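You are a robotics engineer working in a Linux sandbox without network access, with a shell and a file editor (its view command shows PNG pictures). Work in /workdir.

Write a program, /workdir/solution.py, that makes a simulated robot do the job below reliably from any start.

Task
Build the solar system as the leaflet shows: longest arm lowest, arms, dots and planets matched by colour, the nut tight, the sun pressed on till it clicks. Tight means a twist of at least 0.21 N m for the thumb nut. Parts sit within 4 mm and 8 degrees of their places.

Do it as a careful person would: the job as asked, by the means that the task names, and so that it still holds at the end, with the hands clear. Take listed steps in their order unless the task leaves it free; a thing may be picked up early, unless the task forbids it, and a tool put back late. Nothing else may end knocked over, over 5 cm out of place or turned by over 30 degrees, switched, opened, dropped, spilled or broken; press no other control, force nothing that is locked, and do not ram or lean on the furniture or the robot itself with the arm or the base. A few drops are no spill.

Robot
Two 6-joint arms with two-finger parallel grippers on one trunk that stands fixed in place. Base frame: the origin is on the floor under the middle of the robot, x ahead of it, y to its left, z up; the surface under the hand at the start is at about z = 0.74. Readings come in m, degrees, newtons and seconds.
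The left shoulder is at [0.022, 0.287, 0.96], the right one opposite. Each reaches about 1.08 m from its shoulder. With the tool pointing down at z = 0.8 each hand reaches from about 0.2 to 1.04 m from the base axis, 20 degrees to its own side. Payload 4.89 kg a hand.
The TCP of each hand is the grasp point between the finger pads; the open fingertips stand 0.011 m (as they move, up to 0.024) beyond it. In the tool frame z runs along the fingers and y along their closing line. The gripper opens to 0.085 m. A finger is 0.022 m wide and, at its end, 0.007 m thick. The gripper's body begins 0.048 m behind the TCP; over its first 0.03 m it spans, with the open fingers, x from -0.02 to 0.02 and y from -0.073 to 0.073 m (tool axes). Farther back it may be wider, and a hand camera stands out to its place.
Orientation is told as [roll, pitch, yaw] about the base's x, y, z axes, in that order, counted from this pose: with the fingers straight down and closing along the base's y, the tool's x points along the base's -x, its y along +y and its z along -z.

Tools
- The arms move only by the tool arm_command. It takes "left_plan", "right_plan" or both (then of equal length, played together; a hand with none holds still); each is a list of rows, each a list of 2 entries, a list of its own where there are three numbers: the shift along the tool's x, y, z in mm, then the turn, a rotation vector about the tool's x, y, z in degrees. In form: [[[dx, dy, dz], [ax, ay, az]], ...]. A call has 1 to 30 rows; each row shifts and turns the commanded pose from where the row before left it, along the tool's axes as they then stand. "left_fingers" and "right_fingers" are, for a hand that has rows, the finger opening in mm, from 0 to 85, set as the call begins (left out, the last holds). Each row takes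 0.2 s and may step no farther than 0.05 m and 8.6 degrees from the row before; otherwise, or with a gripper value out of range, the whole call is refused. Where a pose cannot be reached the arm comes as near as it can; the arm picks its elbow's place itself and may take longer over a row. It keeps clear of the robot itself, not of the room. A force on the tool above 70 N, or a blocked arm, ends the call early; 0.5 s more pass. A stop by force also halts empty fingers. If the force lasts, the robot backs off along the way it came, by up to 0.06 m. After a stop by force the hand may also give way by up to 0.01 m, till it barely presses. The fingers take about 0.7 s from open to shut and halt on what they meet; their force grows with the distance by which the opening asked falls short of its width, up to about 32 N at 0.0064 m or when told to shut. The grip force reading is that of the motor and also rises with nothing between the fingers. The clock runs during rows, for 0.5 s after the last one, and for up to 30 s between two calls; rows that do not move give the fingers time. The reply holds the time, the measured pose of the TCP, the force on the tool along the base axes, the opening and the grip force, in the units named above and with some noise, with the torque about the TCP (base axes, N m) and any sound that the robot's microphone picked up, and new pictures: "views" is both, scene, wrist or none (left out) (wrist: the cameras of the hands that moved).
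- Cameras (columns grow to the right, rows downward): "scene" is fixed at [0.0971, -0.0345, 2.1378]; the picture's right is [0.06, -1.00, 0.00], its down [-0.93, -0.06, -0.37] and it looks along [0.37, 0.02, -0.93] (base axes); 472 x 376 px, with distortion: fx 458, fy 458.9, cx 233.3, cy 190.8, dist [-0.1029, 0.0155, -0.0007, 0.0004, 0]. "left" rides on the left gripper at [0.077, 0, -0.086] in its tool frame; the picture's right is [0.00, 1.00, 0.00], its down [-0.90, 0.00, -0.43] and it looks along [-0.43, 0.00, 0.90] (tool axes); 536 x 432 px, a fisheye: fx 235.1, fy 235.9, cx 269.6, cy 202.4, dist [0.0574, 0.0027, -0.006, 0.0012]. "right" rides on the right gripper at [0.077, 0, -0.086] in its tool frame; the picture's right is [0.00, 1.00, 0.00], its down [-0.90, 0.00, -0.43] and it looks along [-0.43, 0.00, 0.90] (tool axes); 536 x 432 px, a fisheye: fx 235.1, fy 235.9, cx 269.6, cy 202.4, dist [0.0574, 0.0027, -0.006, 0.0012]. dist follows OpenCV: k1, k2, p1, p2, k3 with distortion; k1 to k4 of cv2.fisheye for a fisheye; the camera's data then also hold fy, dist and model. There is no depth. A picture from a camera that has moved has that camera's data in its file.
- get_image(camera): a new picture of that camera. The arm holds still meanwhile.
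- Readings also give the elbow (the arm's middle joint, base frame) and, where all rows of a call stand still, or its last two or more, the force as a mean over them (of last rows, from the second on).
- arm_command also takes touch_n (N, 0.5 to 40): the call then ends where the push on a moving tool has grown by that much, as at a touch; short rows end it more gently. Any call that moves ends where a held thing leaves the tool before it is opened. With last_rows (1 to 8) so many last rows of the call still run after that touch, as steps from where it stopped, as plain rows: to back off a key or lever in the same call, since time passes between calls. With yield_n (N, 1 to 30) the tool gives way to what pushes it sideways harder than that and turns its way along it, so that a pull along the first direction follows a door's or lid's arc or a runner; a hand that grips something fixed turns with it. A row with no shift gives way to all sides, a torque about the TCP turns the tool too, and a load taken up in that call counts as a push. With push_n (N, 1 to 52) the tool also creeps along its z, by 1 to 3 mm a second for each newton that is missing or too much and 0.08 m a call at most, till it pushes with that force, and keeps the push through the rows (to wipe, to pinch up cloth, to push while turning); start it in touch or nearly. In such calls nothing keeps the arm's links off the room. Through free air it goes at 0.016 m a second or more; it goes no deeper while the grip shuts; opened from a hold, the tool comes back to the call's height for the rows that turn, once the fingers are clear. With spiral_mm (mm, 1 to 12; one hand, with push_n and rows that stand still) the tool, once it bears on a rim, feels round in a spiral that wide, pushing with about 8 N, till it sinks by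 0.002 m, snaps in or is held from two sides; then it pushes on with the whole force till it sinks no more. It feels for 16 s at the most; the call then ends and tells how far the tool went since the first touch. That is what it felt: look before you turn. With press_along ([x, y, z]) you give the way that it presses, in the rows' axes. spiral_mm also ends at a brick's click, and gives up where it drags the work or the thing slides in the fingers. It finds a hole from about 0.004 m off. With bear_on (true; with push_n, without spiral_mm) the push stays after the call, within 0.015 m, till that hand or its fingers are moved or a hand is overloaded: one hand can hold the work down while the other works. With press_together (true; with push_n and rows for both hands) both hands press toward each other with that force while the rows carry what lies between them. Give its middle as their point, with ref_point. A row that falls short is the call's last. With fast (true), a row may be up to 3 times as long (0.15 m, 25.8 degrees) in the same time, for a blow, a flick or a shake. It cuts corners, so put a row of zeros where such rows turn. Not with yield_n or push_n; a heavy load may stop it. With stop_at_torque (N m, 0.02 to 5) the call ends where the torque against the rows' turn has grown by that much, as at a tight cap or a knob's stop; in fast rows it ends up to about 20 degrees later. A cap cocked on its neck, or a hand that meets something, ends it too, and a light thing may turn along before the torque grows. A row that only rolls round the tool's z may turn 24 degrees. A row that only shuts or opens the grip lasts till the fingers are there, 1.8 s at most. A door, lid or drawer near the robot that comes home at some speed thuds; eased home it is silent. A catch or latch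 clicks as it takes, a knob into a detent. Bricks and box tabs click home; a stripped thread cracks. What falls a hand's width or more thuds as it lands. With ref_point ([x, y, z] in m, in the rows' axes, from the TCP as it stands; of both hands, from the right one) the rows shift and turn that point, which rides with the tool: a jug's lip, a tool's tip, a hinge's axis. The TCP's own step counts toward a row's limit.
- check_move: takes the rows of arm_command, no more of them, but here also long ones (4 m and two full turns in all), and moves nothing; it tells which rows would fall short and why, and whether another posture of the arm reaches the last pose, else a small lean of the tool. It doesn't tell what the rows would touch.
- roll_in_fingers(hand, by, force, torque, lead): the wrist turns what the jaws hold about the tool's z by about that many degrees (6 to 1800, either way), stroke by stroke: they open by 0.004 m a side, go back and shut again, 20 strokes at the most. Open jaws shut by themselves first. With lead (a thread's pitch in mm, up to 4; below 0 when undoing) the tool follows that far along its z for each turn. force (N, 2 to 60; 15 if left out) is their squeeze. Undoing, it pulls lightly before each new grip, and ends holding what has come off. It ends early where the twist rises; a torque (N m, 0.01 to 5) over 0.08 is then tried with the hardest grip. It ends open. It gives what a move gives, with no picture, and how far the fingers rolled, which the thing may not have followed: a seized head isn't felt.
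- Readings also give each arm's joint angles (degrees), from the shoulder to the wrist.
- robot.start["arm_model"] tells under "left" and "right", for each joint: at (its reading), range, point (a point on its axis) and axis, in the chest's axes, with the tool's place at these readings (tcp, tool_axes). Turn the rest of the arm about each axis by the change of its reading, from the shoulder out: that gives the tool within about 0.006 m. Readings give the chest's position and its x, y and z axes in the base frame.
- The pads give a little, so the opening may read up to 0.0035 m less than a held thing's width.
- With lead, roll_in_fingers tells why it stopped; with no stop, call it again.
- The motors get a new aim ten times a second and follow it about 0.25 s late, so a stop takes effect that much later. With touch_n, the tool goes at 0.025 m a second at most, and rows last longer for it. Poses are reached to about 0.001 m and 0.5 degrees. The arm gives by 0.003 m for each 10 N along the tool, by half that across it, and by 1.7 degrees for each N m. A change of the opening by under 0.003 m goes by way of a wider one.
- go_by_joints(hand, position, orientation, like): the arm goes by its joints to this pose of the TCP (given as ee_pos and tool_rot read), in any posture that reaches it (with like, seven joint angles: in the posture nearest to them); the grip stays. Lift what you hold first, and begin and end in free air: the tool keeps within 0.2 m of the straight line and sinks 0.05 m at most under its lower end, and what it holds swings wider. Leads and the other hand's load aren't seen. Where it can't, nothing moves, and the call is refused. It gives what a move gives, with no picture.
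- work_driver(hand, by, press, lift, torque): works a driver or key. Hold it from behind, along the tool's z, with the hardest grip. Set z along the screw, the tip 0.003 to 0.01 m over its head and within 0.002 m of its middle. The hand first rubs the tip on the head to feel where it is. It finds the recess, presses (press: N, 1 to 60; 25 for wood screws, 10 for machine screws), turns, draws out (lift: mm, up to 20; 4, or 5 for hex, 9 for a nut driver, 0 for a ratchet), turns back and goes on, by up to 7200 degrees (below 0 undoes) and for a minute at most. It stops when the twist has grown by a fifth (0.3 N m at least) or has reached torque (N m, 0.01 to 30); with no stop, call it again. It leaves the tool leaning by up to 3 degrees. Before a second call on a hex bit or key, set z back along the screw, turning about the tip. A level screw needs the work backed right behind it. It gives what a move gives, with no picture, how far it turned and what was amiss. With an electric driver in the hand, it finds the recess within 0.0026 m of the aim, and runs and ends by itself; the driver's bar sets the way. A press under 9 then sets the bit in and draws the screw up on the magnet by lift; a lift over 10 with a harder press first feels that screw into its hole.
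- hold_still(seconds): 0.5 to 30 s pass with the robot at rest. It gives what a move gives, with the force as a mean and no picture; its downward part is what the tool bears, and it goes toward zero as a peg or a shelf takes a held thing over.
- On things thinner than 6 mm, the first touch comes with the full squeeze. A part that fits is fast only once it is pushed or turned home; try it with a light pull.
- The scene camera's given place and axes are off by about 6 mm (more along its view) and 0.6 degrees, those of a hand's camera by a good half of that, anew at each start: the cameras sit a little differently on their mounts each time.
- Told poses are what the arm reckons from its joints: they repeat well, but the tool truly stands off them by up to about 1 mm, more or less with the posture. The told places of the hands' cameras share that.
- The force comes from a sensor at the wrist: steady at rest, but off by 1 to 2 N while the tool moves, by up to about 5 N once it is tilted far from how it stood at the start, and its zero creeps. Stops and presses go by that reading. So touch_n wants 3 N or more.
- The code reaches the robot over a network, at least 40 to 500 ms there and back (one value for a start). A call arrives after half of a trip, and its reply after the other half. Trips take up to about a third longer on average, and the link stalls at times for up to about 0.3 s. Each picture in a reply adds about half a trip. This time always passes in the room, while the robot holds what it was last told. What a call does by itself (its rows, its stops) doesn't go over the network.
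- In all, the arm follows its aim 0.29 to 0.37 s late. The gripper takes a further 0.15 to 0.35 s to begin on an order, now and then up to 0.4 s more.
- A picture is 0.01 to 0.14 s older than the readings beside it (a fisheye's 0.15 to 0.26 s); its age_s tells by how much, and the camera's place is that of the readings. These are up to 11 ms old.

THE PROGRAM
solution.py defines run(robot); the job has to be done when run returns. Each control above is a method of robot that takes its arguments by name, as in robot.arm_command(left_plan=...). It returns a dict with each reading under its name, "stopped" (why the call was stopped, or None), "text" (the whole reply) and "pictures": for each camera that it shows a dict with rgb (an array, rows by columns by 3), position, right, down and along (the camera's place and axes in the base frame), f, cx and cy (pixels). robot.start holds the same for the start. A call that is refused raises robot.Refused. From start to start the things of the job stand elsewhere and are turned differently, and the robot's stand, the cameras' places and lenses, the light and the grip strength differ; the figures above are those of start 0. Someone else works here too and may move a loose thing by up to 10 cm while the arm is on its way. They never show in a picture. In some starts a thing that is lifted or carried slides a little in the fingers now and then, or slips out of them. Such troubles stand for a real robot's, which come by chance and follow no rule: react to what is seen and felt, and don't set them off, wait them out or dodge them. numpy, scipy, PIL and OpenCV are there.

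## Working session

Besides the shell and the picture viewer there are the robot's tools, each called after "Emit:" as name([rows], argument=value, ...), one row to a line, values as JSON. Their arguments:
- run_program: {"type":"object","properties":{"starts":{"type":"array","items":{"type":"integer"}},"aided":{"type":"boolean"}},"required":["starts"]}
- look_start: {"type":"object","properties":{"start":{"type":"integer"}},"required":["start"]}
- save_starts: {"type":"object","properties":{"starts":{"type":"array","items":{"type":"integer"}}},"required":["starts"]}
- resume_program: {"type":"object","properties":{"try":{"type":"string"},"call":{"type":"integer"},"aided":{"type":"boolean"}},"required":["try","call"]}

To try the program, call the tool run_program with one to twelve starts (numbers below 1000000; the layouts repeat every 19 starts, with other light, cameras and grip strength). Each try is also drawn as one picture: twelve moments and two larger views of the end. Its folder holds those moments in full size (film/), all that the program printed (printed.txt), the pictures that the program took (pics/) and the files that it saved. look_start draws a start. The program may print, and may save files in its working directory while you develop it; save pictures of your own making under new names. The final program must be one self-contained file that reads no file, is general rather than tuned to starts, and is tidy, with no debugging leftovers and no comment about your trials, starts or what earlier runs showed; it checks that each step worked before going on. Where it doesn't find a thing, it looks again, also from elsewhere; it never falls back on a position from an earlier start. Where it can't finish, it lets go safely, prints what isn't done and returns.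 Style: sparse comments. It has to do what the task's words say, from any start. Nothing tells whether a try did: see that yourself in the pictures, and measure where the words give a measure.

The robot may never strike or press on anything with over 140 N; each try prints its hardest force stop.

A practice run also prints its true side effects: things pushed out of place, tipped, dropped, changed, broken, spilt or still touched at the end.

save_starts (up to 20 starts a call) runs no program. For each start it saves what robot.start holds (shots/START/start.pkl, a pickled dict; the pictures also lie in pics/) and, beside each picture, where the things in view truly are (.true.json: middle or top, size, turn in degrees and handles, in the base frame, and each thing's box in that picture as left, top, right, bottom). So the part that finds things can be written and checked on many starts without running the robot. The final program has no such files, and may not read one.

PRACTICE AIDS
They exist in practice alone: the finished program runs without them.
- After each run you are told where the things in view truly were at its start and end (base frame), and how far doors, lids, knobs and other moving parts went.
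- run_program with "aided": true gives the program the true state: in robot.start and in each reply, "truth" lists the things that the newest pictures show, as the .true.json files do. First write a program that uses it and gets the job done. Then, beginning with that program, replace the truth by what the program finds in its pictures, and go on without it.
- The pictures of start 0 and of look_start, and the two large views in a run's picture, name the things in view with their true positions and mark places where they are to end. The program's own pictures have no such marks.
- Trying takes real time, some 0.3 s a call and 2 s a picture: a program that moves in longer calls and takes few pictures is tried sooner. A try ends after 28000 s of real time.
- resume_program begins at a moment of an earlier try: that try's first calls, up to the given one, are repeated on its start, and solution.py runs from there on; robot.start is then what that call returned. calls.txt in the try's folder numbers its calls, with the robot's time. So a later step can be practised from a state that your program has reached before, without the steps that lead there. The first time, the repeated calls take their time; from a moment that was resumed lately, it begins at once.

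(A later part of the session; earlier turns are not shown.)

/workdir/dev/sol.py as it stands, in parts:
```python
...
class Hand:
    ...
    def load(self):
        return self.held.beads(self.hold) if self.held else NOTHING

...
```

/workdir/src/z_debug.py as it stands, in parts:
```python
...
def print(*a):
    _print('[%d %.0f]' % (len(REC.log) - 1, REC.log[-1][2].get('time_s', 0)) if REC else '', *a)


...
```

```bash
cd /workdir && cat src/e_scene.py src/z_debug.py dev/build.py dev/vt.py tmp/fake.py tmp/x_survey.py tmp/t4.py
```

```text
# ---------------------------------------------------------------- the scene

def looking_at(point, rotation, distance):
    """The tool pose, with these axes, whose camera looks straight at a point."""
    return frame(point - rotation @ carry(CAMERA, distance * Z), rotation)


class Scene:
    """What is known about the things on the table, and the looks that keep it true."""

    def __init__(self, robot):
        self.hands = [Hand(robot, side) for side in SIDES]
        self.things = make_things()
        self.base = self.things['base']
        self.dots = self.area = None
        self.survey_yaws = itertools.cycle((-30, 40, -80, 0))

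    def other(self, hand):
        return self.hands[1 - self.hands.index(hand)]

    def beads(self, *without):
        without += tuple(hand.held for hand in self.hands)
        return np.vstack([NOTHING] + [thing.beads() for thing in self.things.values()
                                      if thing.pose is not None and thing not in without])

    def obstacles(self, hand, *without):
        return np.vstack([self.beads(*without), self.other(hand).beads()])

    def go(self, hand, pose, width=None):
        hand.travel(pose, self.obstacles(hand), width)

    def park(self, hand):
        if apart(hand.pose, hand.home)[0] > 0.02:
            self.go(hand, hand.home)

    def viewpoint(self, hand, point, spin, distance):
        """A pose from which the camera looks down on a point, leaning towards the shoulder no more than it must."""
        obstacles = self.obstacles(hand)
        for lean in range(0, 61, 10):
            z = pointing(bearing(shoulder(hand.side) - point), lean)[:, 2]
            pose = frame(point)
            for _ in range(3):
                pose = looking_at(point, tool_pose(hand.side, pose[:3, 3], z, spin)[:3, :3], distance)
            if hand.room(pose, 0.085, obstacles, 0.02) >= ROOMY:
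                break
        return pose

    def look_from(self, hand, poses):
        """Pictures from those of the poses that the hand can take."""
        views = []
        for pose in poses:
            if hand.room(pose, 0.085, self.obstacles(hand), load=hand.load()) >= ROOMY:
                self.go(hand, pose, None if hand.held else 0.085)
                views.append(hand.look())
        return views

    def survey(self, yaw=0):
        views = []
        for hand in self.hands:
            self.park(self.other(hand))
            sign = SIDES[hand.side]
            stops = ((0.5, 0.42), (0.66, 0.4), (0.82, 0.38), (0.82, 0.1), (0.66, 0.16), (0.5, 0.13))
            views += self.look_from(hand, [frame((x, y * sign, 1.03), pointing(yaw * sign)) for x, y in stops])
        return views

    def place_base(self, pose):
        for thing in self.things.values():
            if thing.mounted:
                thing.pose = pose @ inverse(self.base.pose) @ thing.pose
        self.base.pose = pose

    def find_base(self, views):
        pose, share = find_dots(self.base, views)
        if share < 0.4:
            raise Trouble('the base is not in sight')
        pose[2, 3] = TABLE
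        if self.dots:
            match = dot_likeness(pose, views)
            places = np.array(list(self.dots.values()))
            eighths = np.argmax([match[(places + k) % 8, range(8)].sum() for k in range(8)])
            pose = pose @ spun(45 * eighths)
        self.place_base(pose)

    def learn_camera(self, hand, views):
        """Pictures of the base from all round, from which the camera's true place is worked out."""
        self.park(self.other(hand))
        own = [view for view in views if view.camera is hand.camera]
        for attempt in range(4):
            centre = self.base.position + BASE_TOP * Z
            angles = ((-150, 0.38), (-100, 0.3), (-50, 0.3), (0, 0.4), (50, 0.3), (100, 0.38), (150, 0.3))
            new = self.look_from(hand, [self.viewpoint(hand, centre, spin * (1 - 0.1 * attempt), distance)
                                        for spin, distance in angles])
            self.find_base(new[-2:])
            for batch in (own + new, new):
                pose, misfit = calibrate(hand.camera, self.base, batch)
                print(hand.side, len(batch), 'misfit %.2f' % misfit, (hand.camera.mount - CAMERA)[:3, 3] / MM)  #DBG
                if misfit < 0.45:
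                    self.base.pose = pose
                    return new
                hand.camera.mount = CAMERA
        raise Trouble('the pictures of the %s camera do not agree' % hand.side)

    def guesses_on_wood(self, thing):
        """Colours say little against the wood, so there every place is tried."""
        found = []
        for name, x, y, top in (('stand', 14, 28, 15), ('board', 98, 42, 10)):
            support = self.things[name]
            if thing.kind in ROUND and support.pose is not None:
                spots = grid(span(-x, x, 14), span(-y, y, 14), [top]) * MM + thing.foot * Z
                found += [(frame(spot), 0.2) for spot in carry(support.pose, spots)]
        return found

    def find(self, views, thorough=True):
        """Looks in the pictures for all things whose place is not known. The surest are settled first."""
        for fallen, leasts in [(False, (0.75, 0.65, 0.55))] + [(True, (0.55, 0.48, 0.42))] * thorough:
            tries = {thing: guesses(thing, views, fallen) for thing in self.things.values() if thing.pose is None}
            for least, thing in itertools.product(leasts, tries):
                if thing.pose is None:
                    extra = self.guesses_on_wood(thing) if fallen else []
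                    pose, merit = likeliest(thing, extra + tries[thing], views, self.beads(), 12 + len(extra))
                    if merit > (least if thing.kind in ROUND else max(0.42, least - 0.12)):
                        thing.pose, thing.axis_known = pose, thing.kind != 'ball'
                        thing.merit = merit  #DBG

    def first_look(self):
        """Finds everything, and learns the cameras' places, the dots' colours and where parts may be put down."""
        views = []
        for yaw in (0, -60, 60):
            views += self.survey(yaw)
            if find_dots(self.base, views)[1] >= 0.4:
                break
        self.find_base(views)
        leaflet = self.things['leaflet']
        leaflet.pose = likeliest(leaflet, guesses(leaflet, views, False), views, self.beads())[0]
        for hand in reversed(self.hands):
            close = self.learn_camera(hand, views)
            views += close
        self.dots = dict(zip(ARMS, linear_sum_assignment(-dot_likeness(self.base.pose, close).T)[1]))
        self.find(views)
        if any(thing.pose is None for thing in self.things.values()):
            self.find(views + self.survey(-60))
        spots = self.beads(leaflet)[:, :2]
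        self.area = spots.min(0), spots.max(0)

    def look_again(self):
        """A new look at the whole table, each time from other places."""
        views = self.survey(next(self.survey_yaws))
        self.find_base(views)
        for thing in self.lying():
            if not self.confirm(thing, best_views(views, thing.beads()[:, :3].mean(0), 5)):
                thing.pose = None
        self.find(views)

    def lying(self):
        held = [hand.held for hand in self.hands]
        return [thing for thing in self.things.values() if thing.pose is not None and not thing.mounted
                and thing not in held and thing.kind not in ('base', 'leaflet')]

    def confirm(self, thing, views):
        """Whether a thing still lies where it did, or nearly; its pose is brought up to date."""
        others = self.beads(thing)
        for shift in (1, 4):
            pose, share = locate(thing, thing.pose, views, others, shift)
            thing.share = share  #DBG
            if share > 0.5 and thing.lowest(pose) > TABLE - 4 * MM:
                thing.pose = pose
                return True
        return False

    def follow_base(self, views):
        """Brings the pose of the base up to date. Returns how far it has moved."""
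        before = self.base.pose
        for attempt in range(2):
            others = np.vstack([self.beads(self.base), self.base.beads()[self.base.bulk[:, 2] > BASE_TOP]])
            start = shifted(self.base.pose, (TABLE - self.base.position[2]) * Z)
            pose, share = fit(self.base, start, views, loose(3, 0.5, 0, 2), others)
            self.base.share = share  #DBG
            if share > 0.5:
                self.place_base(pose)
                distance, turned = apart(before, pose)
                return distance + turned * MM
            self.find_base(views[-1:])
        raise Trouble('the base is not clearly seen')

    def follow_neighbours(self, views, point, *without):
        """Brings up to date the things near a point that the pictures show well."""
        gone = {}
        for thing in self.lying():
            spots, others = thing.beads()[:, :3], self.beads(thing)
            if thing not in without and np.linalg.norm(spots[:, :2] - point[:2], axis=1).min() < 0.2:
                spots = spots[::1 + len(spots) // 20]
                showing = [view for view in views if np.mean(
                    view.shows(spots) & ~hidden(spots, view.eye, np.vstack([others, view.load]))) > 0.7]
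                before = thing.pose
                if showing and not self.confirm(thing, showing):
                    gone[thing] = before
                elif len(showing) < 2 and np.abs(thing.beads() - thing.beads(before)).max() < 4 * MM:
                    thing.pose = before
        for thing in gone:
            thing.pose = None
        if gone:
            self.find(views, thorough=False)
            print('gone', [(t.name, round(t.share, 2), t.pose is not None and round(apart(t.pose, p)[0], 3)) for t, p in gone.items()])  #DBG
        for thing, pose in gone.items():
            if thing.pose is None:
                thing.pose = pose
import pickle as _pickle, traceback as _tb
np.set_printoptions(suppress=True, precision=2, linewidth=170)


class _Recorder:
    def __init__(self, robot):
        self.robot, self.start, self.Refused = robot, robot.start, robot.Refused
        self.log = []
        self.note('start', {}, robot.start)

    def note(self, name, args, reply):
        r = {k: v for k, v in reply.items() if k != 'pictures'}
        r['pictures'] = {c: {k: v for k, v in p.items() if k != 'rgb'} for c, p in (reply.get('pictures') or {}).items()}
        job = globals().get('JOB')
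        state = None
        if job:
            state = dict(poses={n: (None if t.pose is None else t.pose.copy(), t.mounted, t.axis_known) for n, t in job.things.items()},
                         hands={h.side: (h.camera.mount, list(h.camera.casts), h.held and h.held.name, h.hold) for h in job.hands}, dots=job.dots)
        self.log.append((name, args, r, state))

    def __getattr__(self, name):
        def call(**args):
            reply = getattr(self.robot, name)(**args)
            self.note(name, args, reply)
            return reply
        return call


_print = print
REC = None


def print(*a):
    _print('[%d %.0f]' % (len(REC.log) - 1, REC.log[-1][2].get('time_s', 0)) if REC else '', *a)


def _wrap(inner):
    def run(robot):
        global REC
        REC = _Recorder(robot)
        try:
            inner(REC)
        except Exception:
            _print(_tb.format_exc()[-1500:])
        _pickle.dump(REC.log, open('log.pkl', 'wb'))
    return run


if 'run' in globals():
    run = _wrap(run)
import glob,sys
parts=[open(f).read().rstrip()+'\n' for f in sorted(glob.glob('/workdir/src/[a-y]_*.py'))]
src='\n\n'.join(parts)
open('/workdir/dev/sol.py','w').write(src)
if 'final' in sys.argv:
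    open('/workdir/solution.py','w').write('\n'.join(l for l in src.split('\n') if not l.rstrip().endswith('#DBG')))
elif 'dev' in sys.argv:
    open('/workdir/solution.py','w').write(src+'\n\n'+open('/workdir/src/z_debug.py').read()+''.join('\n\n'+open(a).read() for a in sys.argv[2:]))
import sys,pickle,time; sys.path.insert(0,'/workdir/dev')
from sol import *
np.set_printoptions(suppress=True,precision=2,linewidth=170)
def draw(v,items,sc=3,size=110,at=None):
    c=v.project(items[0][1][:3,3] if at is None else at); x0,y0=(c-size/2).astype(int)
    im=cv2.warpAffine(v.rgb[...,::-1],np.array([[sc,0,-x0*sc],[0,sc,-y0*sc]],float),(int(size*sc),)*2,flags=cv2.INTER_CUBIC)
    for t,pose in items:
        P,n=edge_points(t,pose,v,NOTHING)
        for u in v.project(P): cv2.circle(im,tuple(np.round((u-[x0,y0])*sc).astype(int)),0,(0,255,0),1)
    return im[::-1,::-1].copy()
def sheet(ims,cols,f='/workdir/tmp/a.png'):
    ims=list(ims)
    while len(ims)%cols: ims.append(ims[0]*0)
    cv2.imwrite(f,np.vstack([np.hstack(ims[i:i+cols]) for i in range(0,len(ims),cols)]))
def truepose(t):
    n=t['name']; c=np.array(t['centre']); R=turn(Z,t['yaw'])
    if 'planet arm' in n:
        k=n.split()[0]; c=c-R[:,0]*(t['size'][0]/2-0.015); c[2]=t['foot_top_z'][0]; return k+' arm',frame(c,R)
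    if 'base' in n: c[2]=TABLE; return 'base',frame(c,R)
    n=n.split()[-1]
    if n in BALLS: c[2]-=(BALLS[n][1]-BALLS[n][2])/2000*math.cos(math.radians(t['tilt']))
    return n,frame(c,R)
import glob,os
def rundir(run,s):
    return f'/workdir/runs/{int(run):03d}_start{s}'
def load(run,s):
    return pickle.load(open(rundir(run,s)+'/log.pkl','rb'))
def picture(run,s,log,i,h):
    files=sorted(glob.glob(rundir(run,s)+f'/pics/*_{h}.png'),key=lambda f:int(os.path.basename(f).split('_')[0]))
    return dict(log[i][2]['pictures'][h],rgb=cv2.imread(files[sum(h in e[2]['pictures'] for e in log[:i])])[...,::-1])
def views_of(run,s,log,cams,idx=None):
    V=[]
    for i in (range(1,len(log)) if idx is None else idx):
        r=log[i][2]
        for h in r['pictures']:
            v=View(cams[h],picture(run,s,log,i,h),r[h+'_ee_pos'],min(0.085,r[h+'_width'])); v.i=i; v.side=h; V.append(v)
    return V
def truth_at(log,i):
    T={}
    for e in log[:i+1]:
        for t in e[2].get('truth') or []:
            n,P=truepose(t); T[n]=(P,t['tilt'])
    return T
import sys; sys.path.insert(0,'/workdir/dev')
from vt import *
class Fake:
    Refused=Exception
    def __init__(s,k):
        s.start=pickle.load(open(f'/workdir/shots/{k}/start.pkl','rb')); s.r=dict(s.start); s.t=0; s.calls=0
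        s.P={h:frame(s.r[h+'_ee_pos'],pointing(0)) for h in SIDES}
    def arm_command(s,**a):
        s.r=dict(s.r); s.calls+=1
        for h in SIDES:
            for d,w in a.get(h+'_plan',[]):
                assert np.linalg.norm(d)<=50 and np.linalg.norm(w)<=8.6,(d,w)
                s.P[h]=s.P[h]@frame(np.array(d)*MM,Rotation.from_rotvec(w,degrees=True).as_matrix()); s.t+=max(0.2,np.linalg.norm(d)/25 if 'touch_n' in a else 0)
            s.r[h+'_ee_pos']=s.P[h][:3,3].round(4); s.r[h+'_tool_rot']=Rotation.from_matrix(s.P[h][:3,:3]@pointing(0).T).as_euler('xyz',degrees=True).round(1)
            if h+'_fingers' in a: s.r[h+'_width']=a[h+'_fingers']*MM
        s.t+=0.8
        return s.r
if __name__=='__main__':
  for k in range(19):
    f=Fake(k); s=Scene(f); t0=time.time(); v=s.survey(); print(k,len(v),round(f.t),round(time.time()-t0,1),end='; ')
  print(links('left',frame(f.start['left_ee_pos'],pointing(0)))[10],f.start['left_elbow'])
@_wrap
def run(robot):
    global JOB
    JOB = s = Scene(robot)
    views = s.survey()
    s.find_base(views)
    leaf = s.things['leaflet']
    leaf.pose, m = find(leaf, views, s.beads())
    print('base', s.base.position, 'leaflet', leaf.position, m)
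    for hand in s.hands[::-1]:
        views += s.learn_camera(hand, views)
import sys; sys.path.insert(0,'/workdir/dev')
from vt import *
import sol
class R: pass
def scene_of(run,s,upto=None):
    log=load(run,s); r=R(); r.start=log[0][2]; sc=Scene(r); cams={h.side:h.camera for h in sc.hands}
    V=views_of(run,s,log,cams,range(1,upto or len(log))); sc.find_base(V[:12])
    for c in cams.values():
        p,m=calibrate(c,sc.base,[v for v in V if v.camera is c]); sc.base.pose=p
    return log,sc,V
if __name__=='__main__':
  ims=[]
  for a in sys.argv[1:]:
    run,s=a.split(':')
    log,sc,V=scene_of(run,s,min(56,len(load(run,s)))); t0=time.time(); sc.find(V); tr=truth_at(log,V[-1].i); o=[]
    for n,t in sc.things.items():
        if n=='base': continue
        if t.pose is None: o.append(n+' MISSING'); continue
        e=(t.pose-tr[n][0])[:3,3]*1000 if n in tr else np.zeros(3)
        if t.merit<0.6 or np.abs(e).max()>2.2: o.append('%s %.2f %s'%(n,t.merit,e.round(1) if e.any() else ''))
        if n in ('grey arm','mercury','nut','sun','stand','ring','board','leaflet'):
            c=t.beads()[:,:3].mean(0); k={'board':1,'leaflet':0.5,'grey arm':2}.get(n,2.5)
            ims.append(draw((best_views(V,c,1)+V)[0],[(t,t.pose)],k,180/k,at=c))
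    print(s,'%.0fs'%(time.time()-t0),'; '.join(o))
  sheet(ims,8)
```

View /workdir/start0/pics/000_scene.png

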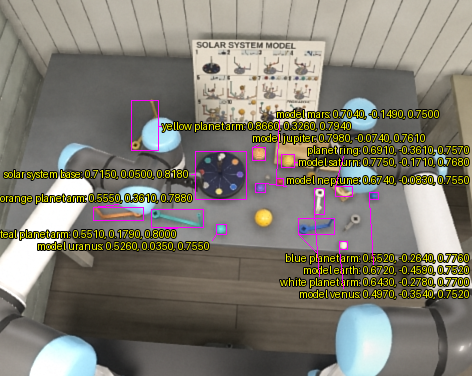

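```bash
cd /workdir && python3 - <<'E'
import json,glob
for k in range(19):
    T={}
    for f in glob.glob(f'shots/{k}/pics/*.true.json'):
        d=json.load(open(f))
        d=d if isinstance(d,list) else d.get('things',d)
        for t in d: T[t['name']]=t
    print(k,[(n.split()[-1],round(t['tilt'])) for n,t in T.items() if t.get('tilt',0)>3 and 'leaf' not in n], [ (t['centre'][:2],t['yaw']) for n,t in T.items() if 'base' in n])
print(T.keys())
E
ls runs/008_start0; cat runs/008_start19/calls.txt | tail -30 | cut -c1-220; grep -h -i -E "roll|strok" runs/008_start*/printed.txt | cut -c1-400 | head
```

```text
0 [] [([0.715, 0.05], -90.0)]
1 [] [([0.505, -0.004], 92.0)]
2 [] [([0.697, 0.028], 113.0)]
3 [('uranus', 149), ('mars', 135)] [([0.61, 0.001], -141.0)]
4 [] [([0.801, 0.13], 156.0)]
5 [] [([0.651, 0.182], -50.0)]
6 [('saturn', 43)] [([0.591, 0.117], 171.0)]
7 [('neptune', 133), ('ring', 21)] [([0.64, 0.056], 12.0)]
8 [] [([0.711, -0.056], -76.0)]
9 [] [([0.552, -0.046], -87.0)]
10 [('jupiter', 53)] [([0.676, 0.105], -28.0)]
11 [('saturn', 14)] [([0.545, 0.066], -84.0)]
12 [] [([0.681, 0.032], 94.0)]
13 [('neptune', 149), ('saturn', 33), ('venus', 149)] [([0.715, 0.15], -90.0)]
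14 [('mars', 73)] [([0.649, 0.088], -58.0)]
15 [] [([0.549, -0.003], 172.0)]
16 [('jupiter', 149), ('venus', 164)] [([0.69, 0.214], 115.0)]
17 [] [([0.57, 0.062], -154.0)]
18 [('jupiter', 47), ('venus', 119)] [([0.546, -0.016], 13.0)]
dict_keys(['solar system base', 'purple planet arm', 'model neptune', 'teal planet arm', 'model uranus', 'yellow planet arm', 'model saturn', 'planet ring', 'orange planet arm', 'model jupiter', 'red planet arm', 'model mars', 'blue planet arm', 'model earth', 'white planet arm', 'model venus'])
a0.pkl
a1.pkl
a2.pkl
a3.pkl
a4.pkl
a5.pkl
a6.pkl
a7.pkl
calls.txt
film
film.png
pics
printed.txt
solution.py
50 115.9 s arm_command
51 117.2 s arm_command
52 118.7 s arm_command
53 120.6 s arm_command
54 123.3 s arm_command
55 125.0 s arm_command
56 126.0 s arm_command
57 128.3 s arm_command
58 129.5 s arm_command
59 133.1 s arm_command
60 134.1 s arm_command
61 137.7 s arm_command
62 139.1 s arm_command
63 140.2 s arm_command
64 142.6 s arm_command
65 144.1 s arm_command
66 145.3 s arm_command
67 147.4 s arm_command
68 149.4 s arm_command
69 151.1 s arm_command
70 152.9 s arm_command
71 156.7 s arm_command
72 157.8 s arm_command
73 160.4 s arm_command
74 161.4 s arm_command
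75 164.4 s arm_command
76 166.1 s arm_command
77 167.3 s arm_command
78 168.8 s arm_command
79 170.4 s arm_command
roll t 41.1 p [0.7155, 0.0501, 0.9129] err [0. 0. 0.] [0. 0. 0.] F [-0.3, 0.3, -0.1] w 0.0076 g 21.2 {'stopped': 'the grip shut on nothing', 'fingers rolled': 160.0, 'strokes': 2}
fingers rolled: 160.0
strokes: 2
roll t 83.5 p [0.7153, 0.05, 0.9133] err [0. 0. 0.] [0. 0. 0.] F [0.0, -0.5, 0.1] w 0.0144 g 0.1 {'fingers rolled': 720.0, 'strokes': 5}
fingers rolled: 720.0
strokes: 5
```

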